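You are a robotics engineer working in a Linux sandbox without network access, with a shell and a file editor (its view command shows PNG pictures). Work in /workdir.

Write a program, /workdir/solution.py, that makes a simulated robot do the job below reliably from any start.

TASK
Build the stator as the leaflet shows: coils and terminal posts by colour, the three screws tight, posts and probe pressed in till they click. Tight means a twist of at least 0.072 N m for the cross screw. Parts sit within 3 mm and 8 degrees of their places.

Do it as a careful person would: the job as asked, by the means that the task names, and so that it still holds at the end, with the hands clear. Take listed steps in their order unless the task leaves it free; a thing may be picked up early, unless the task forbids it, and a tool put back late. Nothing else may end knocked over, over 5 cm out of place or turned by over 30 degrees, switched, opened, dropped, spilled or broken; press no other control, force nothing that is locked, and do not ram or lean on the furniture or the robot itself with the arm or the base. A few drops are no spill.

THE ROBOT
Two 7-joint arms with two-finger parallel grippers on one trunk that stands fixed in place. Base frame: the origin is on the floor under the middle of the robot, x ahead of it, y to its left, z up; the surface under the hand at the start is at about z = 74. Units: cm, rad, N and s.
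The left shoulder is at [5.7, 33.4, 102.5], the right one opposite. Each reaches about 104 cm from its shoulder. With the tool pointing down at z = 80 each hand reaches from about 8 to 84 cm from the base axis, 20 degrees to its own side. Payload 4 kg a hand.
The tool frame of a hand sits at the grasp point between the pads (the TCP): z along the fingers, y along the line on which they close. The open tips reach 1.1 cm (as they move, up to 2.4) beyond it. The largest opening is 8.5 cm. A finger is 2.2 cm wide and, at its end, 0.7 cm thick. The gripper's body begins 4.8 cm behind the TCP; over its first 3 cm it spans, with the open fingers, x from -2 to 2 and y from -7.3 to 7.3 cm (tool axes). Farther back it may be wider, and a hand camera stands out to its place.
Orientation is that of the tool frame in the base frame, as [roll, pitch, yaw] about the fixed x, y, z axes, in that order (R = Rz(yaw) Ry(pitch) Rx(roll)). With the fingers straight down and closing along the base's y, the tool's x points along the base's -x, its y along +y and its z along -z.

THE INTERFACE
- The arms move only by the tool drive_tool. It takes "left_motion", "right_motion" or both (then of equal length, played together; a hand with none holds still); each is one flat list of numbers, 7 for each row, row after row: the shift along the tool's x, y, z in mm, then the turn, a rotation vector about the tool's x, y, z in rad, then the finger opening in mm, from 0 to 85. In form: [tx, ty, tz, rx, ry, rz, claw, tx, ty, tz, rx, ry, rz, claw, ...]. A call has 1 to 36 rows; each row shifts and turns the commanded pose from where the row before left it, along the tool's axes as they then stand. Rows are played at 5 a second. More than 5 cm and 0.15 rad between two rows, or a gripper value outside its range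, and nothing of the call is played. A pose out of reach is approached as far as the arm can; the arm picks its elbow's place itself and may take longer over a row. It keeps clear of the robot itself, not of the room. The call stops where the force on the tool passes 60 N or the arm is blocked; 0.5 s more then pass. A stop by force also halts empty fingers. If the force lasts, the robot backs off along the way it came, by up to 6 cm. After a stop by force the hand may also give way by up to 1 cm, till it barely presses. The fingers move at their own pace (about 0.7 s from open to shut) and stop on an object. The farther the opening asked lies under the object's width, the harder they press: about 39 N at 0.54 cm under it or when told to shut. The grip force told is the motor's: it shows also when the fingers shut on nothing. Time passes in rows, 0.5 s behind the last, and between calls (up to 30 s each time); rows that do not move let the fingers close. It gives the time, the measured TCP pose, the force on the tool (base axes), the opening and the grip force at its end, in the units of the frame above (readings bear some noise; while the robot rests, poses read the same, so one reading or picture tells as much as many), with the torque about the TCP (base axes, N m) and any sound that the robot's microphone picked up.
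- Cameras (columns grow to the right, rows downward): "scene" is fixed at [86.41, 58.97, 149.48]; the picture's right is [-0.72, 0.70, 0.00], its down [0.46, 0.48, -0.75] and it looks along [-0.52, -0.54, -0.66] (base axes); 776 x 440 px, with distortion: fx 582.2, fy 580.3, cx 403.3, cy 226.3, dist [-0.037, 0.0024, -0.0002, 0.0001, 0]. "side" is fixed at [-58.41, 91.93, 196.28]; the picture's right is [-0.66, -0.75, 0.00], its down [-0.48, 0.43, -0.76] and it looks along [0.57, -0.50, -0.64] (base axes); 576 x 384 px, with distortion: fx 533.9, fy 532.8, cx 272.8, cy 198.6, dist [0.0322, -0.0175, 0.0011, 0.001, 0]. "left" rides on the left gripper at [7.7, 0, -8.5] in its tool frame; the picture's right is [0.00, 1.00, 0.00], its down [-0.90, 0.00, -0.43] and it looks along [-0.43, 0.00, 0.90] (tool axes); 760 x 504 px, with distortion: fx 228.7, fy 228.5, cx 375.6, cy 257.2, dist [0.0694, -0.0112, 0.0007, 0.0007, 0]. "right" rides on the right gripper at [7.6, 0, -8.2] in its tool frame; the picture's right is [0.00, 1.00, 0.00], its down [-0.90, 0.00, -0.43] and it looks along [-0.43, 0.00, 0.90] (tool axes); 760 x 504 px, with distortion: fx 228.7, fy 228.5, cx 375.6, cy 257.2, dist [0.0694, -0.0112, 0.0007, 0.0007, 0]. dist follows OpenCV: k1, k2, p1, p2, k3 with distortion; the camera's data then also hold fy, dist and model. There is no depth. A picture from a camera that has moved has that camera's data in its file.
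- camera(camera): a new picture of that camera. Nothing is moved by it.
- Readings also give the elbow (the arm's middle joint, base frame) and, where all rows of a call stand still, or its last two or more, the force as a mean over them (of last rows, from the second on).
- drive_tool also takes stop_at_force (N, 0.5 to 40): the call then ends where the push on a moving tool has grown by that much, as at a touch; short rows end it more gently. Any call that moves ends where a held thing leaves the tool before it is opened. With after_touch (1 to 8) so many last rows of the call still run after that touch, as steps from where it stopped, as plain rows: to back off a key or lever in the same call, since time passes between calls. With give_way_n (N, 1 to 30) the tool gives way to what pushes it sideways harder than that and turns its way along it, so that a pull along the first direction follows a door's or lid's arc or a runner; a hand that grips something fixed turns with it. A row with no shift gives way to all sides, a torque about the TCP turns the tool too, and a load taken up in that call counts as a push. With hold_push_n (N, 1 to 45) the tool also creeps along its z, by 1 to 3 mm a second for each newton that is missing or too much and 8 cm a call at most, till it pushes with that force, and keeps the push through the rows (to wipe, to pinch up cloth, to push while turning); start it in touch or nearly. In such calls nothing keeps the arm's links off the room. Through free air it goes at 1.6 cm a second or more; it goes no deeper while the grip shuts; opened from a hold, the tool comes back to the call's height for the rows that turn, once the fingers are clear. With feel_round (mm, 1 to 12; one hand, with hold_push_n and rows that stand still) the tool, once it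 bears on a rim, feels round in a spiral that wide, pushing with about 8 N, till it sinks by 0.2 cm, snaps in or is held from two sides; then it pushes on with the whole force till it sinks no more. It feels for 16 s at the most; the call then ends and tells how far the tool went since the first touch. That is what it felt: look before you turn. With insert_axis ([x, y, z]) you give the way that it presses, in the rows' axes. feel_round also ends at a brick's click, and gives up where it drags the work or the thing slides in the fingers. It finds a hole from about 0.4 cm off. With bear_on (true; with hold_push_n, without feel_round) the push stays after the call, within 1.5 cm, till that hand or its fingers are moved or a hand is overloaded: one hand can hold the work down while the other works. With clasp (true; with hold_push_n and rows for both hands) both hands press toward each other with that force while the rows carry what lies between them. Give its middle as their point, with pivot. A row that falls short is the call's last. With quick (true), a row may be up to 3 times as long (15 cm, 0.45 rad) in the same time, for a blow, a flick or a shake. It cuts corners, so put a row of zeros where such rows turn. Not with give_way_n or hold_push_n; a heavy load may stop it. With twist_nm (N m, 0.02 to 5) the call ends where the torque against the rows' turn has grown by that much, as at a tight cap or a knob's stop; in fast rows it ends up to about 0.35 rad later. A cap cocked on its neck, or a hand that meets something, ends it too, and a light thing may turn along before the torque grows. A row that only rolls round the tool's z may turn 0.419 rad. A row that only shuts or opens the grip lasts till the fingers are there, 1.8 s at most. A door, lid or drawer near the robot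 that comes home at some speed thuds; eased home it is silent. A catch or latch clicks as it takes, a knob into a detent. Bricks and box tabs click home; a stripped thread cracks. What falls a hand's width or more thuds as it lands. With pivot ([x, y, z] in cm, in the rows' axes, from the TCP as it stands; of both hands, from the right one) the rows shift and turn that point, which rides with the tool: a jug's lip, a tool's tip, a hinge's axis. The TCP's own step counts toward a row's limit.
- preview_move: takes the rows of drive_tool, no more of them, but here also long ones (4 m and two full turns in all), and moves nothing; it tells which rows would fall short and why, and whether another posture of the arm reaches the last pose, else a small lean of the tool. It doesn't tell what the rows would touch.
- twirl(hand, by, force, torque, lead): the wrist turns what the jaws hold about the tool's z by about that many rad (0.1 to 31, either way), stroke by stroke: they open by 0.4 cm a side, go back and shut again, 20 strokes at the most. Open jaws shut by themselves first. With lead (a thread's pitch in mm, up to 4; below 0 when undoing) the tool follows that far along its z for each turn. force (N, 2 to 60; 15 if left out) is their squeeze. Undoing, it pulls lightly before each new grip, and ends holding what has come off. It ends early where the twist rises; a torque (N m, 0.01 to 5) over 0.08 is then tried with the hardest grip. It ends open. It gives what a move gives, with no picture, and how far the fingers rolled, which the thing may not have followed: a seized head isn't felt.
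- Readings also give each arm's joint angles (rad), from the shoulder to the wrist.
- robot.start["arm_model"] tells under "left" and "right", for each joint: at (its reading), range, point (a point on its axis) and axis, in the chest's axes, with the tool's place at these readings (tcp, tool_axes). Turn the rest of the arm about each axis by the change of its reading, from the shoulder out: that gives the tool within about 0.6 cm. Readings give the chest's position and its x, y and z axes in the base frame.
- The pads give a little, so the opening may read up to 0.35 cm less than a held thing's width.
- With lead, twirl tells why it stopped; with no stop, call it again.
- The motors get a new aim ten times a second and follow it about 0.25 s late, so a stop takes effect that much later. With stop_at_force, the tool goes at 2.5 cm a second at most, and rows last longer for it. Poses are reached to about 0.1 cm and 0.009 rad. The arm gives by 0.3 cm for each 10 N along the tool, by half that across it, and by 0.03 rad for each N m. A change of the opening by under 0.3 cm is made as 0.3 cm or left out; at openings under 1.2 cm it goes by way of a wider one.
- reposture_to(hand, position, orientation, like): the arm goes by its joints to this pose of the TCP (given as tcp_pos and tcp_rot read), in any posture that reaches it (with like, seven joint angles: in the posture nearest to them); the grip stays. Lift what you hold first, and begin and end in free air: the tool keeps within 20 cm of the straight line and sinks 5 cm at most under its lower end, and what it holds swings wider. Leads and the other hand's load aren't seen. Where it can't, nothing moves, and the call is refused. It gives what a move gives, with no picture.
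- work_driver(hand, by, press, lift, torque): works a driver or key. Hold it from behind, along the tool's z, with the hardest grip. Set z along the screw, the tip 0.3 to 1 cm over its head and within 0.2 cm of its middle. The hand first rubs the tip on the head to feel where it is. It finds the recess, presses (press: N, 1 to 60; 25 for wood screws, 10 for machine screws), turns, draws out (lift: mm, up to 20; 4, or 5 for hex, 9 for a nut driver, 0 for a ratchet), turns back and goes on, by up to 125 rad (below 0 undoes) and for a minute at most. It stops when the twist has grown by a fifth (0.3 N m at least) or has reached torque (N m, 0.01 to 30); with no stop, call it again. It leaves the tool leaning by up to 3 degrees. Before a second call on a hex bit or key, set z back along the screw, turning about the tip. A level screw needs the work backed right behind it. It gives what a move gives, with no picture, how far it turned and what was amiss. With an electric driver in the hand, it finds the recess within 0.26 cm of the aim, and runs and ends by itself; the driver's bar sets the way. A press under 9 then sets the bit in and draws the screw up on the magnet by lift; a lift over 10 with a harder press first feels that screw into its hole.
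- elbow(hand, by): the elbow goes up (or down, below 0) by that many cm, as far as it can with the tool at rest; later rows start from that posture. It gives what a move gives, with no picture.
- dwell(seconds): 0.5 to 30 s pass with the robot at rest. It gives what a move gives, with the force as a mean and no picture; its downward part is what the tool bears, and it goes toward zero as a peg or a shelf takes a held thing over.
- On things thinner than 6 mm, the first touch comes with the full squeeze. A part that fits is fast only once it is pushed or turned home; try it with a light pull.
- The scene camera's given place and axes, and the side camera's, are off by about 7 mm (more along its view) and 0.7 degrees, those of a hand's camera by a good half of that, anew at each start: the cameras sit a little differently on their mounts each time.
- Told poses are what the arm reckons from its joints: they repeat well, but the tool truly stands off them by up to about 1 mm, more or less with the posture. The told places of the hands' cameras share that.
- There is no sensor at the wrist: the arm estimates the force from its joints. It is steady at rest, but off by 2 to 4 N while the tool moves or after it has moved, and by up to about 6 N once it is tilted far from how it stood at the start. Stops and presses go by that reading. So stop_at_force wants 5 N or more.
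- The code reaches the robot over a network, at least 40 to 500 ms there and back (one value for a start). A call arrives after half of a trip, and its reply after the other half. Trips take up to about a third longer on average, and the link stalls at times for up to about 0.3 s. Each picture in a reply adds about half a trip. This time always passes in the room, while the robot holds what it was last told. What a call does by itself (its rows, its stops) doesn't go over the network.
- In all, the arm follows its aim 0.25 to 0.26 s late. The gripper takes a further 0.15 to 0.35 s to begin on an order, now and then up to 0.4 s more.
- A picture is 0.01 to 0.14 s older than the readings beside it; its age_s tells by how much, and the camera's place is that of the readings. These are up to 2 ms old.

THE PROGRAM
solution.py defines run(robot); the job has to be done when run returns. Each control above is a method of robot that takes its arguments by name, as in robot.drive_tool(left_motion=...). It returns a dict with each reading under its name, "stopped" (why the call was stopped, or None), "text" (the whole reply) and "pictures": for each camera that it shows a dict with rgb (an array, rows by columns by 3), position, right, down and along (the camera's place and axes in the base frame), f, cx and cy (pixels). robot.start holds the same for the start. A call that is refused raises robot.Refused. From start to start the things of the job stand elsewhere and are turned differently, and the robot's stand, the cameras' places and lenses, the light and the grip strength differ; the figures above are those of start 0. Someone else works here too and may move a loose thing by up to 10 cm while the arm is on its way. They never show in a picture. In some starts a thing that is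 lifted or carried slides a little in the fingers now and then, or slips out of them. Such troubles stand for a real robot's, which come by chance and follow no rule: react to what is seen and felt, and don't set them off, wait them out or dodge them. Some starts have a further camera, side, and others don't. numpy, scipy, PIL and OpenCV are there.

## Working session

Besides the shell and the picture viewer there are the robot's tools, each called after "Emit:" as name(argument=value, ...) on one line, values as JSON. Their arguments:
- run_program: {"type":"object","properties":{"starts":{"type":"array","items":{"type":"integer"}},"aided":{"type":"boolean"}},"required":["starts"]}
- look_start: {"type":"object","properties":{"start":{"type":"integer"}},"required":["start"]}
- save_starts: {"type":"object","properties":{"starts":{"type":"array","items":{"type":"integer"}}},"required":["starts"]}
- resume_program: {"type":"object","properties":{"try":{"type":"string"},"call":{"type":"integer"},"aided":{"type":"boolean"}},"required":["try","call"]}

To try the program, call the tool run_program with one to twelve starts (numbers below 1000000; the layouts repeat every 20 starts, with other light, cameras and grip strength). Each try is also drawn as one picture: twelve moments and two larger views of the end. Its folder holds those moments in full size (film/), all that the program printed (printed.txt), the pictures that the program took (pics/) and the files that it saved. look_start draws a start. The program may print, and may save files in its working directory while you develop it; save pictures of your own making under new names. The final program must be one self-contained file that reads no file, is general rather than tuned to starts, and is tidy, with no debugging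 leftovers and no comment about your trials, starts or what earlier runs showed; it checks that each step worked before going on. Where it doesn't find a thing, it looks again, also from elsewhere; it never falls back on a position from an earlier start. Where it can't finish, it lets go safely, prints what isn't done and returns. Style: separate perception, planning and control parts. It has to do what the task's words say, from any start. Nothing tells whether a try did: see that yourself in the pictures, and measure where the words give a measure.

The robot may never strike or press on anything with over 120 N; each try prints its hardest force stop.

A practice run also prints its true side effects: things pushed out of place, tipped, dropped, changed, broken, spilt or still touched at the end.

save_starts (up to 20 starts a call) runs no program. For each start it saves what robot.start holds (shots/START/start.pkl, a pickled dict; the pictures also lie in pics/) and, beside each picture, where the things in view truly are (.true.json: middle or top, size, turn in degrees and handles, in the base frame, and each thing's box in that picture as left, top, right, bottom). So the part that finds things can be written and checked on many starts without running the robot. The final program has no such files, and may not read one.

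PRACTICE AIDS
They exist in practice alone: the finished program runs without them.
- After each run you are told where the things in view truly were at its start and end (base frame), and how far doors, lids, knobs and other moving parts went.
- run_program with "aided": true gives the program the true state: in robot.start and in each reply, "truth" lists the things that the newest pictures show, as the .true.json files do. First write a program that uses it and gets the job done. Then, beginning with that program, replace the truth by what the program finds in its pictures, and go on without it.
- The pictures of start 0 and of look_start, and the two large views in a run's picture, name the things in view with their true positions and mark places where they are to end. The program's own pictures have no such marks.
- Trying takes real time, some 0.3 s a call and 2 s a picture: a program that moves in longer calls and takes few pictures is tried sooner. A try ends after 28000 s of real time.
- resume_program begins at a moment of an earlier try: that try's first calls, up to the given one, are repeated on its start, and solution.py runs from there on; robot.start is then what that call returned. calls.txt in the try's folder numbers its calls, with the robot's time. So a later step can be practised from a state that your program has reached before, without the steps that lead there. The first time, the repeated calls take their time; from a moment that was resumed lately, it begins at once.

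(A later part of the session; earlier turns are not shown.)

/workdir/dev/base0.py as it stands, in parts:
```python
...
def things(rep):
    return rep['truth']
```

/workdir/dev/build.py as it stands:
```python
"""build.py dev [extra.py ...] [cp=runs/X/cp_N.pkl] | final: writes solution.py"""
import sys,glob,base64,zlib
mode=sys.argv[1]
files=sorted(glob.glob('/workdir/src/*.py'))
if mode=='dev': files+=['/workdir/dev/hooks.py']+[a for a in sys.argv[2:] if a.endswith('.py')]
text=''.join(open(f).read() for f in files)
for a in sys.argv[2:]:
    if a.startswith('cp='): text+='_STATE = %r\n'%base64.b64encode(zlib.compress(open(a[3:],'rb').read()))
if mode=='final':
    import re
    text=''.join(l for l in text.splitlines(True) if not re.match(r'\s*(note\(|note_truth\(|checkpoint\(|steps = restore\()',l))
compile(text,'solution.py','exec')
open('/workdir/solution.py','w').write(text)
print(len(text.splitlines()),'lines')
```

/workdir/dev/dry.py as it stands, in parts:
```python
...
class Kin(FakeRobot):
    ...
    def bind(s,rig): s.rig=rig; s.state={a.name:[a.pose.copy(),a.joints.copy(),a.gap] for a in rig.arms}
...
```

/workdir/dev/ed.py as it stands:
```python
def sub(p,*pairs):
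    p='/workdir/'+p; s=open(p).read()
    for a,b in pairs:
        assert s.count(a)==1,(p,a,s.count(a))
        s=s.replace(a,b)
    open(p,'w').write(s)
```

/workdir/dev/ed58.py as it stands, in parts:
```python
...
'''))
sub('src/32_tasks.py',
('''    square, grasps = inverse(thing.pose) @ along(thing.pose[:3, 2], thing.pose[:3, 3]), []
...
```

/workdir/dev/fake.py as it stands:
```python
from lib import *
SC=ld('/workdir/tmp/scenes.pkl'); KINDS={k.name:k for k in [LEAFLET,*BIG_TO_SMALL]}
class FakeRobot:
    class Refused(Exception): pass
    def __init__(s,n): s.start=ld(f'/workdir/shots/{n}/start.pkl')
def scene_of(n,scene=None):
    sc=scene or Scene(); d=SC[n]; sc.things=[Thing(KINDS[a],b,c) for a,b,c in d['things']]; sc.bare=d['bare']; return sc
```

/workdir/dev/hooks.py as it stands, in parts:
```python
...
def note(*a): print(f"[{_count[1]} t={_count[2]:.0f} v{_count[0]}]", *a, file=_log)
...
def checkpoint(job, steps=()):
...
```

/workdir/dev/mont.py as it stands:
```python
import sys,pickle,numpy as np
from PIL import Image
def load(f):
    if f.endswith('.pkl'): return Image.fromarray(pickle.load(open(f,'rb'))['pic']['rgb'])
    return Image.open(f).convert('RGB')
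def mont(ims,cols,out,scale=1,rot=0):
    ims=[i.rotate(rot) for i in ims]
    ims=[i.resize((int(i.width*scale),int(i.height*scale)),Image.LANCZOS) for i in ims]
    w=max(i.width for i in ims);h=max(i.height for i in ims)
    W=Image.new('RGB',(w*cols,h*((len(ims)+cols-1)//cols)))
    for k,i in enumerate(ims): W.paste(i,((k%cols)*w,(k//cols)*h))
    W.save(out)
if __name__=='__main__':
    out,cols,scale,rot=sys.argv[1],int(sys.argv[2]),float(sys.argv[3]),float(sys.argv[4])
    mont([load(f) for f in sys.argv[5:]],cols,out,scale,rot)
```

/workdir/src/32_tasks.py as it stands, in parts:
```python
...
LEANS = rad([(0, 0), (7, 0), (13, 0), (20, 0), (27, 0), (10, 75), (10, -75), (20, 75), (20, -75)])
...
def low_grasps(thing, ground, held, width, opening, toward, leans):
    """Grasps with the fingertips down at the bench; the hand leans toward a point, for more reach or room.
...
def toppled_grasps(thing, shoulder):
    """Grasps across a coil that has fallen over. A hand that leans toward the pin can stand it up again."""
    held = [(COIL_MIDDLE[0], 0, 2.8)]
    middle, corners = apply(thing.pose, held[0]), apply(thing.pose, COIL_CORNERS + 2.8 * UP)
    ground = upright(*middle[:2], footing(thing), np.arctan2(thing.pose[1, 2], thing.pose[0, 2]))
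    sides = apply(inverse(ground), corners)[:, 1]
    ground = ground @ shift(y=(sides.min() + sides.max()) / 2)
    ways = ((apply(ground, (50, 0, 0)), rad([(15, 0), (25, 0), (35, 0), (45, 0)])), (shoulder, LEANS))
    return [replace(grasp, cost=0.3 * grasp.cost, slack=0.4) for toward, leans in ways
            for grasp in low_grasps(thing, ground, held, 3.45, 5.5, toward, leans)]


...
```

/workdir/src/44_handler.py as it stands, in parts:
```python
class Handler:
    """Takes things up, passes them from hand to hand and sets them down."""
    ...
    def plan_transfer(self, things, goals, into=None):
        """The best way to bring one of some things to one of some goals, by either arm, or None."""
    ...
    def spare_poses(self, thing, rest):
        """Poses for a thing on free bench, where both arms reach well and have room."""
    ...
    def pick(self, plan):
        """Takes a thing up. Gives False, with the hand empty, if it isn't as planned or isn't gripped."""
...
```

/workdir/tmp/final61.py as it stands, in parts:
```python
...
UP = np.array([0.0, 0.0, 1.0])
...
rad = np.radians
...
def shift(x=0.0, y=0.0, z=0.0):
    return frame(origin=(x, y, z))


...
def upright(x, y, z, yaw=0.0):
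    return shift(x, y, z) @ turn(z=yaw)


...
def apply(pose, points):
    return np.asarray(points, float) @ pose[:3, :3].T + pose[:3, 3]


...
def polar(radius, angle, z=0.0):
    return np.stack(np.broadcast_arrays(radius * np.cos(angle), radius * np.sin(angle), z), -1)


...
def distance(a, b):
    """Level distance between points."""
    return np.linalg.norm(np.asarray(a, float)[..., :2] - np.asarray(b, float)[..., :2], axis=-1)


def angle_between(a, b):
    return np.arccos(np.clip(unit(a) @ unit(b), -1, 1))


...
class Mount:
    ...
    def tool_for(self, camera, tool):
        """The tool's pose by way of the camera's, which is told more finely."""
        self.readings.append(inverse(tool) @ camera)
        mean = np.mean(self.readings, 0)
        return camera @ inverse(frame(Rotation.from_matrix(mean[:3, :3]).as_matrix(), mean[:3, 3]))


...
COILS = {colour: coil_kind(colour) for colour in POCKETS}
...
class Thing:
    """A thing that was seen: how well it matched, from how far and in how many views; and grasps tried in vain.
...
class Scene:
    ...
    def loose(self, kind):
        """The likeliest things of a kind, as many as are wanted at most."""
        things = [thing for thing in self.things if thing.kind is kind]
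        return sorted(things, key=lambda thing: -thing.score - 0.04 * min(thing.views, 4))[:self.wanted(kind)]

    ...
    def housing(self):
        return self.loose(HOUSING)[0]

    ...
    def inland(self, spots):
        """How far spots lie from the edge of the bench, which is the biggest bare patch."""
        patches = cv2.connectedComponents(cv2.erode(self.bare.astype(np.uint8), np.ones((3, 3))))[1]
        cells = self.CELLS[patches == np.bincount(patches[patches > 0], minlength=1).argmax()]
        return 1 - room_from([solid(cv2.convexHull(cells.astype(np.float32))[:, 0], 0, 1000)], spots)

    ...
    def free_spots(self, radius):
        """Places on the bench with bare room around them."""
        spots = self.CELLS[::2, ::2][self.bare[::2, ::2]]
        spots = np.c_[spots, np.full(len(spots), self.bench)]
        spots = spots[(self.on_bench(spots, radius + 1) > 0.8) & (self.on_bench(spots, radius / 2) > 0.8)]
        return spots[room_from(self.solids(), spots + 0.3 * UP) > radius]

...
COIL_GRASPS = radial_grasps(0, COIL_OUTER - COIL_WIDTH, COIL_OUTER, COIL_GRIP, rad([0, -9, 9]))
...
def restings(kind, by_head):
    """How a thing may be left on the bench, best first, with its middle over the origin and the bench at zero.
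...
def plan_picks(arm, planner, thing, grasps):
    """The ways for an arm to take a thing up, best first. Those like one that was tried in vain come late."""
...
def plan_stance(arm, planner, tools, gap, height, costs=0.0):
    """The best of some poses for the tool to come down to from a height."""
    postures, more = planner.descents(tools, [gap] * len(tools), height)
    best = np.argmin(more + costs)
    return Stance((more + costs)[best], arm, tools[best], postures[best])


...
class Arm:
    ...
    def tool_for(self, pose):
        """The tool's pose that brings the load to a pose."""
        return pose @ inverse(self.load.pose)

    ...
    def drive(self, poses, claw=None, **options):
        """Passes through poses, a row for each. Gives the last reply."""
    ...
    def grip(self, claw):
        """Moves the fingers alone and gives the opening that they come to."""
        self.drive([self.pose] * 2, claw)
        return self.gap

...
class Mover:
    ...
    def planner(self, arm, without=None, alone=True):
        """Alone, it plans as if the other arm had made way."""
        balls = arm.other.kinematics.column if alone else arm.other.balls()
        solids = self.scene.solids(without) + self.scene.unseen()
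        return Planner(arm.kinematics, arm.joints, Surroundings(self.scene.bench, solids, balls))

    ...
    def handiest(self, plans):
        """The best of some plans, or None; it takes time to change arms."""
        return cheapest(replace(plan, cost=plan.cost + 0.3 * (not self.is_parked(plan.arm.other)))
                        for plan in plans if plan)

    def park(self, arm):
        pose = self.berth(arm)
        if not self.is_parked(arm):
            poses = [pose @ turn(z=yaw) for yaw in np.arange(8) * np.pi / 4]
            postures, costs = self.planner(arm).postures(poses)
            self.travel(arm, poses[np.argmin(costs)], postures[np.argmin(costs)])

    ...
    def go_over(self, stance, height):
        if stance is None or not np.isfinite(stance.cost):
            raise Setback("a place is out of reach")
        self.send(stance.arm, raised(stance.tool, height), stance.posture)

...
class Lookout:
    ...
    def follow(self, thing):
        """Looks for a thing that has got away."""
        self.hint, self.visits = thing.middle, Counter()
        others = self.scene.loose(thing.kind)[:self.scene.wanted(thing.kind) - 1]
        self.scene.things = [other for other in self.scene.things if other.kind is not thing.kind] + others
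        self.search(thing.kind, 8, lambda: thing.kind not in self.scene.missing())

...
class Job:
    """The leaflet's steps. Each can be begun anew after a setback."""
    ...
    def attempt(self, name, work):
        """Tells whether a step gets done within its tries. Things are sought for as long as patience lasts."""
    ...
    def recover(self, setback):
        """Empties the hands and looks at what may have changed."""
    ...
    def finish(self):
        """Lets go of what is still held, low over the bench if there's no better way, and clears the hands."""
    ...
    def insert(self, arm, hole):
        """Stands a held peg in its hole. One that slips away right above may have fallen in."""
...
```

```bash
cd /workdir && grep -n "^class Scene" src/24_scene.py; sed -n '/^class Scene/,$p' src/24_scene.py
```

```text
287:class Scene:
class Scene:
    """What is known of the bench: loose things, what is fitted into the housing, and marks that look like things.

    Strays are the kinds that have had to be searched for; they may lie in odd places.
    """

    CELLS = np.stack(np.meshgrid(np.arange(10.0, 105), np.arange(-85.0, 86), indexing="ij"), -1)

    def __init__(self):
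        self.bench, self.surveyed = BENCH, False
        self.things, self.fitted, self.marks, self.driver_views, self.strays = [], [], [], [], set()
        self.bare = np.zeros(self.CELLS.shape[:2], bool)

    def wanted(self, kind):
        """How many of a kind must still lie about."""
        return kind.count - sum(thing.kind is kind for thing in self.fitted)

    def loose(self, kind):
        """The likeliest things of a kind, as many as are wanted at most."""
        things = [thing for thing in self.things if thing.kind is kind]
        return sorted(things, key=lambda thing: -thing.score - 0.04 * min(thing.views, 4))[:self.wanted(kind)]

    def missing(self):
        return [kind for kind in BIG_TO_SMALL if len(self.loose(kind)) < self.wanted(kind)]

    @property
    def housing(self):
        return self.loose(HOUSING)[0]

    @property
    def ring(self):
        """The fitted ring, or None."""
        return next((part for part in self.fitted if part.kind is RING), None)

    def seat(self, hole):
        """The pose of a peg in its hole."""
        return self.housing.pose @ (self.ring.pose if hole.in_ring else np.eye(4)) @ shift(*hole.tip)

    def mouth(self, hole):
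        return apply(self.seat(hole), hole.depth * UP)

    def seated(self):
        """The fitted parts, in the base frame."""
        return [Thing(part.kind, self.housing.pose @ part.pose) for part in self.fitted]

    def solids(self, without=None, kinds=(LEAFLET, *BIG_TO_SMALL)):
        """The room that things take; the fitted parts go with the housing."""
        things = [thing for kind in kinds for thing in self.loose(kind) if thing is not without]
        if any(thing.kind is HOUSING for thing in things):
            things += self.seated()
        return [planes for thing in things for planes in thing.solids]

    def unseen(self):
        """Room to keep out of: at first all of the bench, later either side, where other work may stand."""
        sides = self.CELLS[0, self.bare.sum(0) > 15, 1]
        top = self.bench + LEAFLET_TOP[2]
        if not len(sides):
            return [box((20, -200, 0), (200, 200, top))]
        return [box((20, -200, 0), (200, sides.min() - 12, top)), box((20, sides.max() + 12, 0), (200, 200, top))]

    def on_bench(self, spots, radius):
        """The share of bare bench around each spot."""
        cells = np.round(np.asarray(spots)[..., None, :2] + circle(radius, 12, 0)[:, :2] - self.CELLS[0, 0])
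        inside = ((cells >= 0) & (cells < self.bare.shape)).all(-1)
        cells = np.clip(cells, 0, np.array(self.bare.shape) - 1).astype(int)
        return (self.bare[cells[..., 0], cells[..., 1]] & inside).mean(-1)

    def inland(self, spots):
        """How far spots lie from the edge of the bench, which is the biggest bare patch."""
        patches = cv2.connectedComponents(cv2.erode(self.bare.astype(np.uint8), np.ones((3, 3))))[1]
        cells = self.CELLS[patches == np.bincount(patches[patches > 0], minlength=1).argmax()]
        return 1 - room_from([solid(cv2.convexHull(cells.astype(np.float32))[:, 0], 0, 1000)], spots)

    def risk(self, spots):
        """How bad it would be to drop a thing from each spot: high up, or near the edge, housing, rack or leaflet."""
        height, floor = spots[:, 2] - self.bench, spots * [1, 1, 0] + (self.bench + 0.1) * UP
        bounce = ramp(height, 5.5, 12)
        spread = 12 + 18 * bounce
        return (0.02 * height + 0.5 * bounce + 7 * ramp(self.inland(spots) / spread, 1, 0) ** 2
                + (0.3 + 1.4 * bounce) * ramp(distance(spots, self.housing.middle), 17, 7)
                + 0.6 * ramp(room_from(self.solids(kinds=[RACK]), floor), 6, 2)
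                + 0.9 * ramp(room_from(self.solids(kinds=[LEAFLET]), floor) / spread, 0.9, 0))

    def has_room(self, kind, poses):
        """Whether a thing would lie well on the bench and clear of all others, in each pose."""
        balls = place_balls(poses, kind.balls)
        return ((room_from(self.solids(), balls[..., :3]) > balls[..., 3] + 2)
                & (self.on_bench(balls[..., :3], 4) > 0.7)).all(1)

    def free_spots(self, radius):
        """Places on the bench with bare room around them."""
        spots = self.CELLS[::2, ::2][self.bare[::2, ::2]]
        spots = np.c_[spots, np.full(len(spots), self.bench)]
        spots = spots[(self.on_bench(spots, radius + 1) > 0.8) & (self.on_bench(spots, radius / 2) > 0.8)]
        return spots[room_from(self.solids(), spots + 0.3 * UP) > radius]

    def note_bench(self, view):
        spots = np.concatenate([self.CELLS, np.full(self.bare.shape + (1,), self.bench)], -1)
        self.bare |= view.sees(spots, 0.3) & (view.shows("bench", view.project(spots)) > 0.6)

    def find_leaflet(self, views):
        places = np.array(list(itertools.product(np.arange(50, 112, 2.0), np.arange(-36, 37, 3.0),
                                                 rad(np.arange(-42, 43, 7.0)))))
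        scores = agreement(views, LEAFLET.pattern, places, self.bench)
        score, (x, y, yaw) = max((climb(views, LEAFLET.pattern, places[k], self.bench, 1.5)
                                  for k in np.argsort(-scores)[:6]), key=lambda pair: pair[0])
        if score > 0.5:
            pose = fit(views, leaflet_outline, upright(x, y, self.bench, yaw), [1, 1, 0, 0, 0, 0.05], (8, 5, 3, 2)).pose
            self.things = [thing for thing in self.things if thing.kind is not LEAFLET]
            self.things.append(Thing(LEAFLET, pose, score))

    def sight(self, view, kind, centre=None, within=np.inf):
        """The things of a kind that a view shows on the bench, but not on or behind bigger things."""
        bigger = BIG_TO_SMALL[:BIG_TO_SMALL.index(kind)] + [LEAFLET]
        if not kind.is_small:
            bigger = [other for other in bigger if other is not RACK]
        others = self.solids(kinds=bigger) if kind is not HOUSING else []

        def allowed(spots, slack=0.5 if kind is SCREWS else 0.15):
            near = np.flatnonzero((distance(spots, view.eye) < 1.5 * (view.eye[2] - self.bench))
                                  & (distance(spots, spots if centre is None else centre) < within))
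            near = near[(self.on_bench(spots[near], 2 + kind.pattern.size / 2) > 0.3) & (self.inland(spots[near]) > 1)]
            return near[~crosses(others, view.eye, spots[near], slack)]

        def over_plate(spots):
            near = np.flatnonzero(distance(spots, self.housing.middle) < 16)
            return near[~crosses(others, view.eye, spots[near], 0.1)]

        found = matches(view, kind, self.bench, allowed, 2 * self.wanted(kind) + 1, 0.28)
        if kind is SCREWDRIVER and self.surveyed:
            found += matches(view, kind, self.bench + PLATE_TOP, over_plate, 1, 0.62)
        things = [Thing(kind, fitted.pose, (match + fitted.share) / 2) for match, fitted in found]
        things += [Thing(kind, fitted.pose, match * (0.15 + fitted.share)) for guise in kind.toppled if self.surveyed
                   for match, fitted in matches(view, guise, self.bench, allowed, 2, 0.6)]
        things = [thing for thing in things if thing.score > (0.7 if kind is SCREWS else 0.54)]
        if kind is SCREWS and self.surveyed:
            for odd in self.screws_by_walls(view, allowed) + self.upended_screws(view, allowed):
                things += [odd] * all(distance(odd.middle, thing.middle) > 1.6 for thing in things)
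        perched = []
        if kind.peg and kind in self.strays:
            perched = self.propped_driver(view) if kind is SCREWDRIVER else self.on_rack(view, kind)
        things = [thing for thing in things + perched if room_from(others, thing.middle) > 0.1
                  and not any(mark.kind is kind and distance(mark.middle, thing.middle) < 0.7 for mark in self.marks)]
        if kind is SCREWS and things:
            shafts = self.shafts(view)
            things = [thing for thing in things if not any(self.lines_up(view, thing.middle, line) for line in shafts)]
        if kind.is_small and self.loose(RACK):
            things += [thing for thing in self.in_rack(view, kind)
                       if all(distance(thing.middle, other.middle) > 0.4 + kind.peg.length / 2 for other in perched)]
        for thing in things:
            thing.range = np.linalg.norm(thing.middle - view.eye)
        return [thing for thing in things if centre is None or distance(thing.middle, centre) < within]

    def screws_by_walls(self, view, allowed):
        """Screws that lie against housing, rack or leaflet, with bare bench on one side only."""
        walls = [planes for kind in (HOUSING, RACK, LEAFLET) for thing in self.loose(kind) for planes in thing.solids]
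        walled = view.against(walls)

        def beside(spots):
            near = allowed(spots, 0.05)
            return near[(room_from(walls, spots[near]) < 1.5) & (np.linalg.norm(spots[near] - view.eye, axis=1) < 33)]

        def stands_out(pose):
            around = [[(x, side * y, 0.3) for x, y in ((-1.7, 0.15), (1.7, 0.15), (0, 0.9))] for side in (-1, 1)]
            return view.shows("bench", view.project(apply(pose, around))).min(1).max() > 0.5

        fits = [settled([walled], SCREWS, pose @ SCREWS.rest)
                for match, pose in search(walled, SCREWS.pattern, self.bench, beside, 2)
                if match > 0.84 and stands_out(pose)]
        return [Thing(SCREWS, found.pose, 0.4 + 0.4 * found.share) for found in fits if found.share > 0.5]

    def upended_screws(self, view, allowed):
        return [Thing(SCREWS, pose @ shift(z=SCREW.length) @ turn(x=np.pi), 0.7 * match)
                for match, pose in search(view, upended_pattern(), self.bench, allowed, 5) if match > 0.94]

    def shafts(self, view):
        """Points along the steel shafts of driver and probe, which look much like screws and may have been moved."""
        pegs = self.loose(SCREWDRIVER)
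        for kind in (SCREWDRIVER, SENSOR) if self.surveyed else ():
            pegs += [peg for peg in self.sight(view, kind) if peg.score > 0.7]
        return [apply(peg.pose, np.arange(-1, peg.kind.peg.length / 2 + 0.8, 0.5)[:, None] * UP) for peg in pegs]

    @staticmethod
    def lines_up(view, point, others):
        """Whether a view shows a point next to one of some others."""
        return distance(view.on_plane(view.project(others), point[2]), point).min() < 1.2

    def on_rack(self, view, kind):
        """The pegs of a kind that lie on top of the rack."""
        if not self.loose(RACK):
            return []
        rack = self.loose(RACK)[0]
        if kind is SCREWS:
            found = settled([view], RACK, rack.pose)
            others = self.solids(kinds=(SCREWDRIVER, SENSOR, *TERMINALS.values(), *COILS.values()))
            return [Thing(kind, place @ kind.rest, 0.72) for place in streaks(view.behind(others), found.pose)
                    if found.share > 0.5 and room_from(others, place[:3, 3] + 0.5 * UP) > 0.9]
        found = matches(view.against(rack.solids), kind, rack.pose[2, 3] + RACK_TOP,
                        lambda spots: room_from(rack.solids, spots - 1.5 * UP) < 1.5, 1, 0.7)
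        return [Thing(kind, fitted.pose, (match + fitted.share) / 2) for match, fitted in found if fitted.share > 0.55
                and room_from(rack.solids, apply(fitted.pose, kind.middle) - 1.5 * UP) < 0.3]

    def propped_driver(self, view):
        """The driver, if it leans or lies on something. The last view that showed it there helps to tell its depth."""
        props = self.solids(kinds=(HOUSING, RACK, LEAFLET))

        def is_borne(pose, slack):
            balls = place_balls(pose, SCREWDRIVER.balls)[0]
            return (balls[:, 2].min() > self.bench - slack
                    and (room_from(props, balls[:, :3]) - balls[:, 3]).min() < slack)

        known = [driver.pose for driver in self.loose(SCREWDRIVER)]
        fits = [driver_in_air([view], pose) for pose in (*slanted_drivers(view), *known) if is_borne(pose, 2.5)]
        fits = [found for found in fits if found.share > 0.53 and is_borne(found.pose, 3.5)
                and view.sees(apply(found.pose, np.arange(8, 20)[:, None] * UP)).mean() > 0.9]
        if not fits:
            return []
        found = best_of(fits)
        both = best_of(driver_in_air([view, *self.driver_views], pose) for pose in (found.pose, *known))
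        pose = both.pose if both.share > 0.45 else found.pose
        thing = Thing(SCREWDRIVER, along(pose[:3, 2], pose[:3, 3], -UP), 0.35 + 0.65 * found.share)
        if not (is_borne(pose, 1.6) and self.is_perched(thing)):
            return []
        self.driver_views = [view]
        return [thing]

    def is_perched(self, thing):
        """Whether a peg lies on top of the rack, or the driver has an end up in the air."""
        if thing.kind is SCREWDRIVER:
            return apply(thing.pose, [0 * UP, DRIVER.length * UP])[:, 2].max() > self.bench + 3.3
        return thing.kind.is_small and not thing.stands and thing.middle[2] > self.bench + RACK_TOP

    def in_rack(self, view, kind):
        """The pegs of a kind that stand in the rack. A screw shows by hiding its hole."""
        holes = apply(self.loose(RACK)[0].pose, RACK_HOLES)
        ways = holes - view.eye
        seen = view.sees(holes, 0.5) & (np.linalg.norm(ways, axis=1) < np.minimum(50, -1.4 * ways[:, 2]))
        if kind is SCREWS:
            seen &= ~crosses(self.solids(kinds=(SENSOR, *TERMINALS.values())), view.eye, holes, 0.4)
            grey = view.image.min(2)
            dots = view.sample(grey, view.project(holes[:, None] + grid(*[np.linspace(-0.2, 0.2, 5)] * 2, 0)))
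            white = np.median(view.sample(grey, view.project(holes[:, None] + circle(1.1, 8, 0))), 1)
            depth = (1 - dots.min(1) / white) * np.linalg.norm(ways, axis=1)
            seen &= white > 140
            usual = np.percentile(depth[seen], 65) if seen.sum() >= 3 else 0
            scores = 0.9 - 0.55 * depth / usual if usual > 6 else np.zeros(len(holes))
        else:
            low, high, radius, colour = max(kind.peg.sections, key=lambda section: section[1] - section[0]
                                            if section[3] != "steel" else 0)
            body = np.concatenate([circle(0.8 * radius, 8, RACK_FLOOR - RACK_TOP + z)
                                   for z in np.linspace(low, high, 5)[1:-1]])
            share = {name: view.shows(name, view.project(holes[:, None] + body)).mean(1)
                     for name in (colour, "red", "blue")}
            scores = 0.9 * ramp(share[colour], 0, 0.3)
            if colour == "yellow":
                scores *= ramp(share["red"] + share["blue"], 0.15, 0.05)
        return [Thing(kind, shift(*hole[:2], self.bench + RACK_FLOOR), score)
                for hole, score in zip(holes[seen], scores[seen]) if score > 0.55]

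    def merge(self, new):
        """Adds a sighting; of two at one place, the nearer and better one counts."""
        for old in self.things:
            if old.kind is new.kind and distance(old.middle, new.middle) < 0.5 + 0.6 * new.kind.pattern.size:
                old.views += 1
                if new.score - 0.004 * new.range > old.score - 0.004 * old.range and not old.lead:
                    old.pose, old.score, old.range = new.pose, new.score, new.range
                return
        self.things.append(new)

    def take_out(self, thing):
        """Forgets a thing that has been taken up. With the last of a kind go all that only looked like it."""
        last = self.wanted(thing.kind) == 1
        self.things = [other for other in self.things if other is not thing and not (last and other.kind is thing.kind)]

    def take_in(self, views, kinds):
        """Looks for kinds of things in views."""
        for view in views:
            self.note_bench(view)
        for kind in (kind for kind in BIG_TO_SMALL if kind in kinds and self.wanted(kind)):
            for view in views:
                for thing in self.sight(view, kind):
                    self.merge(thing)
            if kind in (HOUSING, RACK):
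                for thing in self.loose(kind):
                    thing.pose = fit(views, kind.outline, thing.pose, [0.5, 0.5, 0, 0, 0, 0.05], (4, 3, 2)).pose

    def check(self, view, thing):
        """Finds a thing again in a close view; it may have been moved. Forgets it if it isn't there."""
        for other in self.loose(RACK) + self.loose(SCREWDRIVER) + self.loose(LEAFLET):
            if other is not thing and room_from(other.solids, thing.middle) < 6:
                found = settled([view], other.kind, other.pose)
                other.pose = found.pose if found.share > 0.5 else other.pose
        rivals = [other.middle for other in self.loose(thing.kind) if other is not thing]
        found = [new for new in self.sight(view, thing.kind, thing.middle, 15)
                 if all(distance(new.middle, rival) > 1.5 for rival in rivals)]
        if not found:
            self.things.remove(thing)
            return False
        best = max(found, key=lambda new: new.score - 0.01 * distance(new.middle, thing.middle))
        if best.has_like_ends:
            best.pose, thing.lead = weigh_ends(view, thing, best)
        thing.pose, thing.score, thing.range, thing.views = best.pose, best.score, best.range, 4
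        self.things = [other for other in self.things if other is thing or other.kind is not thing.kind
                       or distance(other.middle, thing.middle) > 1.5]
        return True

    def check_housing(self, view):
        """Corrects the poses of housing and ring by a close view. Tells whether the housing is where it was."""
        before = self.housing.pose
        found = there = self.fit_stator(view, before)
        if there.share < 0.45:
            places = search(view, self.stator_pattern(), self.bench,
                            lambda spots: distance(spots, before[:3, 3]) < 25, 3)
            found = best_of([there] + [self.fit_stator(view, pose) for _, pose in places])
        if found.share > 0.45:
            self.housing.pose = found.pose
            if self.ring:
                ring = fit([view.behind(self.hiding())], ring_outline, found.pose @ self.ring.pose,
                           [0.1, 0.1, 0, 0, 0, 0.02], (3, 2, 1.5))
                self.ring.pose = inverse(found.pose) @ ring.pose if ring.share > 0.5 else self.ring.pose
        return there.share > 0.3 and np.less(apart(before, self.housing.pose), (1.0, 0.15)).all()

    def stator_pattern(self):
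        """The looks of the housing as far as it is built: empty, with the coils' caps, or under the ring."""
        if not self.fitted:
            return HOUSING.pattern
        if self.ring:
            return replace(RING.pattern, anchors=apply(self.ring.pose, RING.pattern.anchors),
                           marks=RING.pattern.placed(self.ring.pose))
        caps = [mark for coil in self.fitted for mark in coil.kind.pattern.placed(coil.pose)[:3]]
        anchors = np.concatenate([apply(coil.pose, coil.kind.pattern.anchors) for coil in self.fitted[:2]])
        return Pattern(self.fitted[0].kind.pattern.anchor, anchors, caps + HOUSING.pattern.marks[:5], 72)

    def hiding(self):
        """The solids of the fitted parts that hide some of housing and ring."""
        return [planes for part in self.seated() if part.kind is not RING for planes in part.solids]

    def fit_stator(self, view, pose):
        """Fits the housing, as far as it is built."""
        def with_ring(eye):
            ring = self.ring.pose
            return joined([plate_outline(eye), ring_outline(apply(inverse(ring), eye)).moved(ring)])

        hiding = placed(pose @ inverse(self.housing.pose), self.hiding())
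        return fit([view.behind(hiding)], with_ring if self.ring else housing_outline, pose,
                   [0.3, 0.3, 0.06, 0, 0, 0.03])
```

```bash
cd /workdir && cp -r src tmp/src_61 && cat dev/dry.py | head -90; cat dev/lib.py | head -50; ls dev
```

```text
"""Kinematic dry run of the whole job on surveyed layouts (no pictures, no physics): dry.py layouts..."""
from fake import *
import lib
LOG=[]
def _note(*a):
    if a[0] in ('pick','SETBACK','put down','aim','SETBACK in recovery'): LOG.append(a)
lib.note=_note; lib.note_truth=lambda *a:None
class Kin(FakeRobot):
    def __init__(s,n):
        super().__init__(n); s.t=0
    def bind(s,rig): s.rig=rig; s.state={a.name:[a.pose.copy(),a.joints.copy(),a.gap] for a in rig.arms}
    def reply(s,**k):
        r=dict(stopped=None,text='',**k)
        for n,(p,q,g) in s.state.items():
            with warnings.catch_warnings():
                warnings.simplefilter('ignore'); e=Rotation.from_matrix(p[:3,:3]).as_euler('xyz')
            r.update({n+'_tcp_pos':p[:3,3],n+'_tcp_rot':e,n+'_joint angles':q,n+'_ft_force':[0,0,0],n+'_finger_gap':g})
        return r
    def drive_tool(s,left_motion=None,right_motion=None,**o):
        n='left' if left_motion else 'right'; st=s.state[n]; arm=getattr(s.rig,n)
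        for row in np.reshape(left_motion or right_motion,(-1,7)):
            assert np.linalg.norm(row[:3])<=50 and np.linalg.norm(row[3:6])<=.15
            st[0]=st[0]@shift(*row[:3]/10)@turn(*row[3:6]); q,ok=arm.kinematics.solve(st[0],st[1],8); st[1]=q[0]; s.t+=.2
            if not ok[0]: LOG.append(('SHORT',n,st[0][:3,3].round()))
        if not arm.load: st[2]=row[6]/10
        s.t+=.7
        if 'give_way_n' in o: s.rig.clicks+=1
        return s.reply()
    def reposture_to(s,hand,position,orientation,like):
        st=s.state[hand]; s.t+=1.1+2.8*np.abs(st[1]-like).max(); st[0]=frame(Rotation.from_euler('xyz',orientation).as_matrix(),position); st[1]=np.array(like); return s.reply()
    def work_driver(s,**k): s.t+=80; r=s.reply(turned=20); r['stopped']='twist'; return r
def close_on(self,g): w=g.width; self.claw=max(w-.8,0); self.gap=self.rig.robot.state[self.name][2]=w; return True
def touch(self,tool,first,last,up=None): self.glide(tool,1.0); self.rig.robot.t+=4; return 0.0
Arm.close_on=close_on; Arm.touch=touch
Arm.force=0
class V:
    def behind(s,x): return s
Arm.look=lambda s:V()
Lookout.confirm=lambda s,v,t:True; Lookout.check_load=lambda s,a,v:None; lib.Job.lower_peg=staticmethod(lambda a,t,d:(a.glide(t),True)[1]); Lookout.check_housing=lambda s,a,v:None; Lookout.check_seat=lambda s,*a:None; Lookout.review_housing=lambda s:None
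def follow(s,t): s.scene.things.append(Thing(t.kind,upright(*t.middle[:2],74,1.0)@t.kind.rest))
Lookout.find_head=Lookout.find; Lookout.follow=follow; Lookout.search=lambda *a:None
lib.bit_in_view=lambda v,p:Fit(p,1); lib.gapes=lambda *a:False
import os
if os.environ.get('SLACK'): lib.SCREW_SLACK=-1
def dry(n,change=None):
    LOG.clear(); t=time.time(); r=Kin(n); job=Job(r); r.bind(job.rig); scene_of(n,job.scene)
    if change: change(job.scene)
    for a in job.rig.arms: a.grip(2.0); job.mover.park(a)
    steps=job.steps()[1:]; lib.TRIES=2
    while steps and job.attempt(*steps[0]): steps.pop(0)
    out=[]
    for a in LOG:
        if a[0]=='pick': out.append(a[1].replace(' coil','C').replace(' post','P').replace('screwdriver','DRV')[-4:].strip()+a[2][0].upper())
        elif a[0]=='put down': out.append('(down)')
        elif a[0]=='aim': out.append(f'<{a[3]:.0f}>')
        else: out.append(str(a))
    print(n,f'sim {r.t:.0f} cpu {time.time()-t:.0f}','LEFT '+steps[0][0] if steps else 'ok',' '.join(out)[:700],flush=True)
if __name__=='__main__':
    for n in sys.argv[1:]: dry(int(n))
import glob,pickle,json,sys,time
sys.path.insert(0,'/workdir/dev')
for _f in sorted(glob.glob('/workdir/src/*.py')): exec(compile(open(_f).read(),_f,'exec'),globals())
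from PIL import Image
from mont import mont
np.set_printoptions(precision=3,suppress=True,linewidth=170)
def ld(f): return pickle.load(open(f,'rb'))
def start_view(s,n):
    st=ld(f'/workdir/shots/{s}/start.pkl')
    tool=frame(Rotation.from_euler('xyz',st[n+'_tcp_rot']).as_matrix(),st[n+'_tcp_pos'])
    return View(st['pictures'][n],tool,st[n+'_finger_gap'],Mount())
def start_truth(s):
    seen={}
    for f in sorted(glob.glob(f'/workdir/shots/{s}/pics/*.true.json')):
        for t in json.load(open(f))['things']: seen[(t['name'],tuple(t['centre']))]=t
    return list(seen.values())
def old_view(f,mount):
    d=ld(f); return View(d['pic'],frame(d['R'],d['p']),d['gap'],mount)
def overlay(view,points,size=500,pad=10,window=None,colours=None,r=1.2):
    """points: list of arrays of world points"""
    uvs=[view.project(p) for p in points]
    if window is None:
        al=np.concatenate(uvs); lo=al.min(0)-pad;hi=al.max(0)+pad
    else: lo,hi=np.array(window[:2],float),np.array(window[2:],float)
    s=size/max(hi-lo); wh=np.ceil((hi-lo)*s).astype(int) if window is not None else (size,size)
    if window is None: lo=(lo+hi)/2-size/s/2
    im=cv2.warpAffine(np.clip(view.image,0,255).astype(np.uint8),np.array([[s,0,-lo[0]*s],[0,s,-lo[1]*s]]),tuple(map(int,wh)),flags=cv2.INTER_CUBIC)
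    cols=colours or [(255,0,255),(0,255,255),(255,128,0),(0,0,0),(255,255,255),(255,0,0),(0,0,255)]
    for k,uv in enumerate(uvs):
        for p in (uv-lo)*s:
            if np.abs(p).max()<5000: cv2.circle(im,(int(p[0]*16),int(p[1]*16)),int(r*16),cols[k%len(cols)],-1,cv2.LINE_AA,4)
    return Image.fromarray(im)
def outline_points(view,outline,pose):
    e=outline(apply(inverse(pose),view.eye));p=apply(pose,e.points);return p[view.sees(p)]
def pattern_points(pattern,pose): return [apply(pose,p) for _,p in pattern.marks]
def run_dir(n): return sorted(glob.glob(f'/workdir/runs/{n:03d}_*'))[0] if isinstance(n,int) else n
def saved_view(run,k,error=None):
    d=ld(f'{run_dir(run)}/v{k:03d}.pkl');pic=dict(d['pic']);pic['rgb']=cv2.imdecode(pic['rgb'],1)
    m=Mount();m.gains=d.get('gains',m.gains);m.error=d['error'] if error is None else np.array(error,float)
    v=View(pic,*d["hands"][0],m).behind(placed(d["hands"][1][0],hand_solids(d["hands"][1][1])));v.hands=d["hands"];v.truth=d['truth'];v.arm=d['arm'];return v
def crop(v,window=(230,120,530,380),size=450): return overlay(v,[],size,window=window)
SURVEYS={int(d.split('start')[1]):d for d in glob.glob('/workdir/runs/02[01]_start*')}
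SURVEYS.update({7:'/workdir/runs/023_start7',14:'/workdir/runs/023_start14'})
def survey(s,calibrated=True):
    vs=[saved_view(SURVEYS[s],k) for k in range(1,9)]
    for g in (vs[:4],vs[4:]):
        m=Mount()
        for v in g: v.mount=m
        if calibrated:
            calibrate_colours(g);calibrate_by_pads(g[::2])
base0.py
build.py
cam0.py
dry.py
e1.py
e2.py
e3.py
e4.py
e5.py
ed.py
ed42.py
ed43.py
ed54.py
ed55.py
ed56.py
ed57.py
ed58.py
ed59.py
ed60.py
ed61.py
exp
fake.py
hooks.py
lg.sh
lib.py
lint.py
meas.py
meas2.py
mont.py
summ.py
t1.py
t10.py
t100.py
t101.py
t102.py
t103.py
t11.py
t12.py
t13.py
t14.py
t15.py
t16.py
t17.py
t18.py
t19.py
t2.py
t20.py
t21.py
t22.py
t23.py
t24.py
t25.py
t26.py
t27.py
t28.py
t29.py
t3.py
t30.py
t31.py
t32.py
t4.py
t40.py
t41.py
t42.py
t43.py
t44.py
t45.py
t46.py
t47.py
t48.py
t49.py
t5.py
t50.py
t51.py
t52.py
t53.py
t54.py
t55.py
t56.py
t57.py
t58.py
t59.py
t6.py
t60.py
t61.py
t62.py
t63.py
t64.py
t65.py
t66.py
t67.py
t68.py
t69.py
t7.py
t70.py
t71.py
t72.py
t73.py
t74.py
t75.py
t76.py
t77.py
t78.py
t79.py
t8.py
t80.py
t81.py
t82.py
t83.py
t84.py
t85.py
t86.py
t87.py
t88.py
t89.py
t9.py
t90.py
t91.py
t92.py
t93.py
t94.py
```

```bash
cd /workdir && cat > dev/t110.py <<'E'
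"""Which grasp does restage choose for random toppled coils?"""
from dry import *
from multiprocessing import Pool
def one(n):
    rng=np.random.default_rng(n); out=[]
    r=Kin(n); job=Job(r); r.bind(job.rig); scene_of(n,job.scene); sc=job.scene; h=job.handler
    for a in job.rig.arms: a.grip(2.0); job.mover.park(a)
    kind=COILS['red']; first=sc.loose(kind)[0]; sc.things.remove(first)
    for k in range(8):
        spots=sc.free_spots(3.2); mid=(first.middle+sc.housing.middle)/2
        spots=spots[distance(spots,mid)<24]; spot=spots[rng.integers(len(spots))]
        g=rng.choice([0,1,2,3],p=[.15,.35,.15,.35])
        t=Thing(kind,upright(*spot,rng.uniform(0,6.3))@restings(kind,False)[1+g]); sc.things.append(t)
        res=None
        for i,rest in enumerate(restings(kind,False)):
            plan=h.plan_transfer([t],h.spare_poses(t,rest))
            if plan:
                tool=t.pose@plan.grasp.tool
                res=(i==0,plan.grasp.lengthwise,round(np.degrees(np.arcsin(abs(tool[2,1])))),round(np.degrees(angle_between(tool[:3,2],-UP)))); break
        out.append((n,g,res)); sc.things.remove(t)
    return out
if __name__=='__main__':
    R=sum(Pool(10).map(one,range(20)),[])
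    print(len(R),'none',sum(r is None for _,_,r in R))
    for stand in (True,False):
        for end in (False,True):
            q=[r for _,_,r in R if r and r[0]==stand and r[1]==end]
            print('stand' if stand else 'move','end' if end else 'across',len(q),'sideways',sorted(Counter(r[2]//5*5 for r in q).items()),'lean',sorted(Counter(r[3]//10*10 for r in q).items()))
E
nproc; cd dev && time OMP_NUM_THREADS=1 python t110.py
```

```text
2
160 none 0
stand across 107 sideways [(0, 83), (5, 11), (10, 9), (15, 4)] lean [(10, 55), (20, 44), (30, 4), (40, 4)]
stand end 0 sideways [] lean []
move across 46 sideways [(0, 19), (5, 6), (10, 2), (15, 14), (20, 5)] lean [(0, 19), (10, 7), (20, 20)]
move end 7 sideways [(0, 5), (5, 2)] lean [(0, 5), (10, 2)]
real	3m12.314s
user	6m4.457s
sys	0m1.109s
```

```bash
cd /workdir && python - <<'E'
import sys; sys.path.insert(0,'dev')
from ed import sub
sub('src/32_tasks.py',
('''    """Grasps across a coil that has fallen over. A hand that leans toward the pin can stand it up again."""
''','''    """Grasps across a coil that has fallen over. A hand that leans toward the pin can stand it up again.

    Both fingers must get down to the bench, or the coil rolls out from under the higher one.
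    """
'''),
('''    ways = ((apply(ground, (50, 0, 0)), rad([(15, 0), (25, 0), (35, 0), (45, 0)])), (shoulder, LEANS))
    return [replace(grasp, cost=0.3 * grasp.cost, slack=0.4) for toward, leans in ways
            for grasp in low_grasps(thing, ground, held, 3.45, 5.5, toward, leans)]
''','''    ways = ((apply(ground, (50, 0, 0)), rad([(8, 0), (15, 0), (25, 0), (35, 0), (45, 0)])),
            (apply(ground, (-50, 0, 0)), rad([(10, 0), (20, 0), (30, 0)])), (shoulder, LEANS))
    grasps = [grasp for toward, leans in ways for grasp in low_grasps(thing, ground, held, 3.45, 5.5, toward, leans)]
    slopes = [abs((thing.pose @ grasp.tool)[2, 1]) for grasp in grasps]
    return [replace(grasp, cost=0.3 * grasp.cost + 8 * slope, slack=0.4)
            for grasp, slope in zip(grasps, slopes) if slope < 0.13]
'''))
E
cd dev && sed -i 's/Pool(10)/Pool(2)/' t110.py && time OMP_NUM_THREADS=1 python t110.py
```

```text
160 none 0
stand across 110 sideways [(0, 110)] lean [(10, 49), (20, 45), (30, 10), (40, 6)]
stand end 0 sideways [] lean []
move across 37 sideways [(0, 36), (5, 1)] lean [(0, 28), (10, 6), (20, 3)]
move end 13 sideways [(0, 9), (5, 2), (10, 1), (15, 1)] lean [(0, 6), (10, 4), (20, 3)]
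real	3m20.441s
user	6m3.086s
sys	0m0.552s
```

```bash
cd /workdir && python dev/build.py dev dev/exp/e25.py cp=runs/062_start102/cp_47.pkl
```

```text
3299 lines
```

Emit:
resume_program(try="061_start102", call=78)

```text
start 102: the program ran to its end; ended at 368 s after 52 calls; force stops 0; side effects: none; picture: runs/065_start102/film.png
truly, at the start (base frame, cm): stator housing middle [58.1, 13.2, 77.3], turned 52.0 degrees; red stator coil middle [34.9, 8.4, 77.1], turned 18.0 degrees; yellow stator coil middle [55.1, 31.2, 77.1], turned 124.0 degrees; blue stator coil middle [33.1, 26.6, 77.1], turned -19.0 degrees; red stator coil middle [50.7, 39.2, 77.1], turned -38.0 degrees; yellow stator coil middle [43.4, 26.2, 77.1], turned 154.0 degrees; blue stator coil middle [32.5, 37.1, 77.1], turned -10.0 degrees; connection ring middle [43.0, -15.0, 74.9], turned 8.0 degrees; cross screw middle [63.8, 0.3, 74.3], turned 172.0 degrees; cross screw middle [52.7, -0.6, 74.3], turned 13.0 degrees; cross screw middle [67.6, -11.4, 74.3], turned 71.0 degrees; red terminal post middle [68.8, -16.9, 74.7], turned -3.0 degrees; yellow terminal post middle [52.9, -14.7, 74.7], turned 159.0 degrees; blue terminal post middle [62.9, -16.7, 74.7], turned 149.0 degrees; temperature probe middle [69.3, -27.8, 74.7], turned -88.0 degrees; cross screwdriver middle [41.0, -30.3, 75.5], turned 19.0 degrees
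truly, at the end (base frame, cm): stator housing middle [58.1, 13.2, 77.3], turned 52.0 degrees; red stator coil middle [60.1, 15.7, 78.4], turned 53.0 degrees; yellow stator coil middle [55.1, 31.2, 77.1], turned 124.0 degrees; blue stator coil middle [33.1, 26.6, 77.1], turned -19.0 degrees; red stator coil middle [56.0, 10.7, 78.4], turned -127.0 degrees; yellow stator coil middle [43.4, 26.2, 77.1], turned 154.0 degrees; blue stator coil middle [32.5, 37.1, 77.1], turned -10.0 degrees; connection ring middle [43.0, -15.0, 74.9], turned 8.0 degrees; cross screw middle [63.8, 0.3, 74.3], turned 172.0 degrees; cross screw middle [52.7, -0.6, 74.3], turned 13.0 degrees; cross screw middle [67.6, -11.4, 74.3], turned 71.0 degrees; red terminal post middle [68.8, -16.9, 74.7], turned -3.0 degrees; yellow terminal post middle [52.9, -14.7, 74.7], turned 159.0 degrees; blue terminal post middle [62.9, -16.7, 74.7], turned 149.0 degrees; temperature probe middle [69.3, -27.8, 74.7], turned -88.0 degrees; cross screwdriver middle [41.0, -30.3, 75.5], turned 19.0 degrees
```

```bash
cd /workdir && cat > dev/exp/e26.py <<'E'

_take = Handler.take
def _take_noted(self, arm, thing, grasp):
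    tool = thing.pose @ grasp.tool
    if not thing.stands:
        note("   TAKE toppled xup", round(thing.pose[2, 0], 2), "end", grasp.lengthwise, "slope", round(abs(tool[2, 1]), 2), "lean to pin", round(float(-grasp.tool[2, 2]), 2))
    return _take(self, arm, thing, grasp)
Handler.take = _take_noted

def run(robot):
    job = Job(robot); sc, h, lk, mv = job.scene, job.handler, job.lookout, job.mover
    rng = np.random.default_rng(int(abs(robot.start["pictures"]["left"]["f"] * 1000)))
    steps = job.steps()[:4]
    job.attempt(*steps.pop(0))
    for colour in COILS:
        try:
            thing = sc.loose(COILS[colour])[0]
            plan = mv.handiest([p for arm in job.rig.arms for p in plan_picks(arm, mv.planner(arm, thing), thing, COIL_GRASPS)])
            if not plan or not (h.pick(plan) or h.pick(plan)): continue
            arm = plan.arm
            spots = sc.free_spots(4.5); spots = spots[(distance(spots, arm.kinematics.shoulder) < 68) & (sc.inland(spots) > 12)]
            spot = spots[np.argsort(distance(spots, thing.middle) / 15 + rng.random(len(spots)))[0]]
            st = plan_stance(arm, mv.planner(arm), [arm.tool_for(upright(*spot, y) @ restings(thing.kind, False)[0]) for y in rng.uniform(0, 6.3, 3)], 4, 9)
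            mv.go_over(st, rng.uniform(4, 7))
            arm.load = None
            d = polar(rng.uniform(.8, 1.6), rng.uniform(0, 6.3))
            arm.drive([shift(*d * k) @ arm.pose for k in (1, 2, 3, 4)], 5.0)
            note("TEST DROP", colour)
            lk.follow(Thing(thing.kind, shift(*spot)))
        except Setback as e:
            note("SETBACK", e)
            job.recover(e)
    while steps and job.attempt(*steps[0]):
        steps.pop(0)
        checkpoint(job, steps)
    job.finish()
    print("Not done: " + ", ".join(name for name, _ in steps) if steps else "Coils are in.")
E
python dev/build.py dev dev/exp/e26.py
```

```text
3312 lines
```

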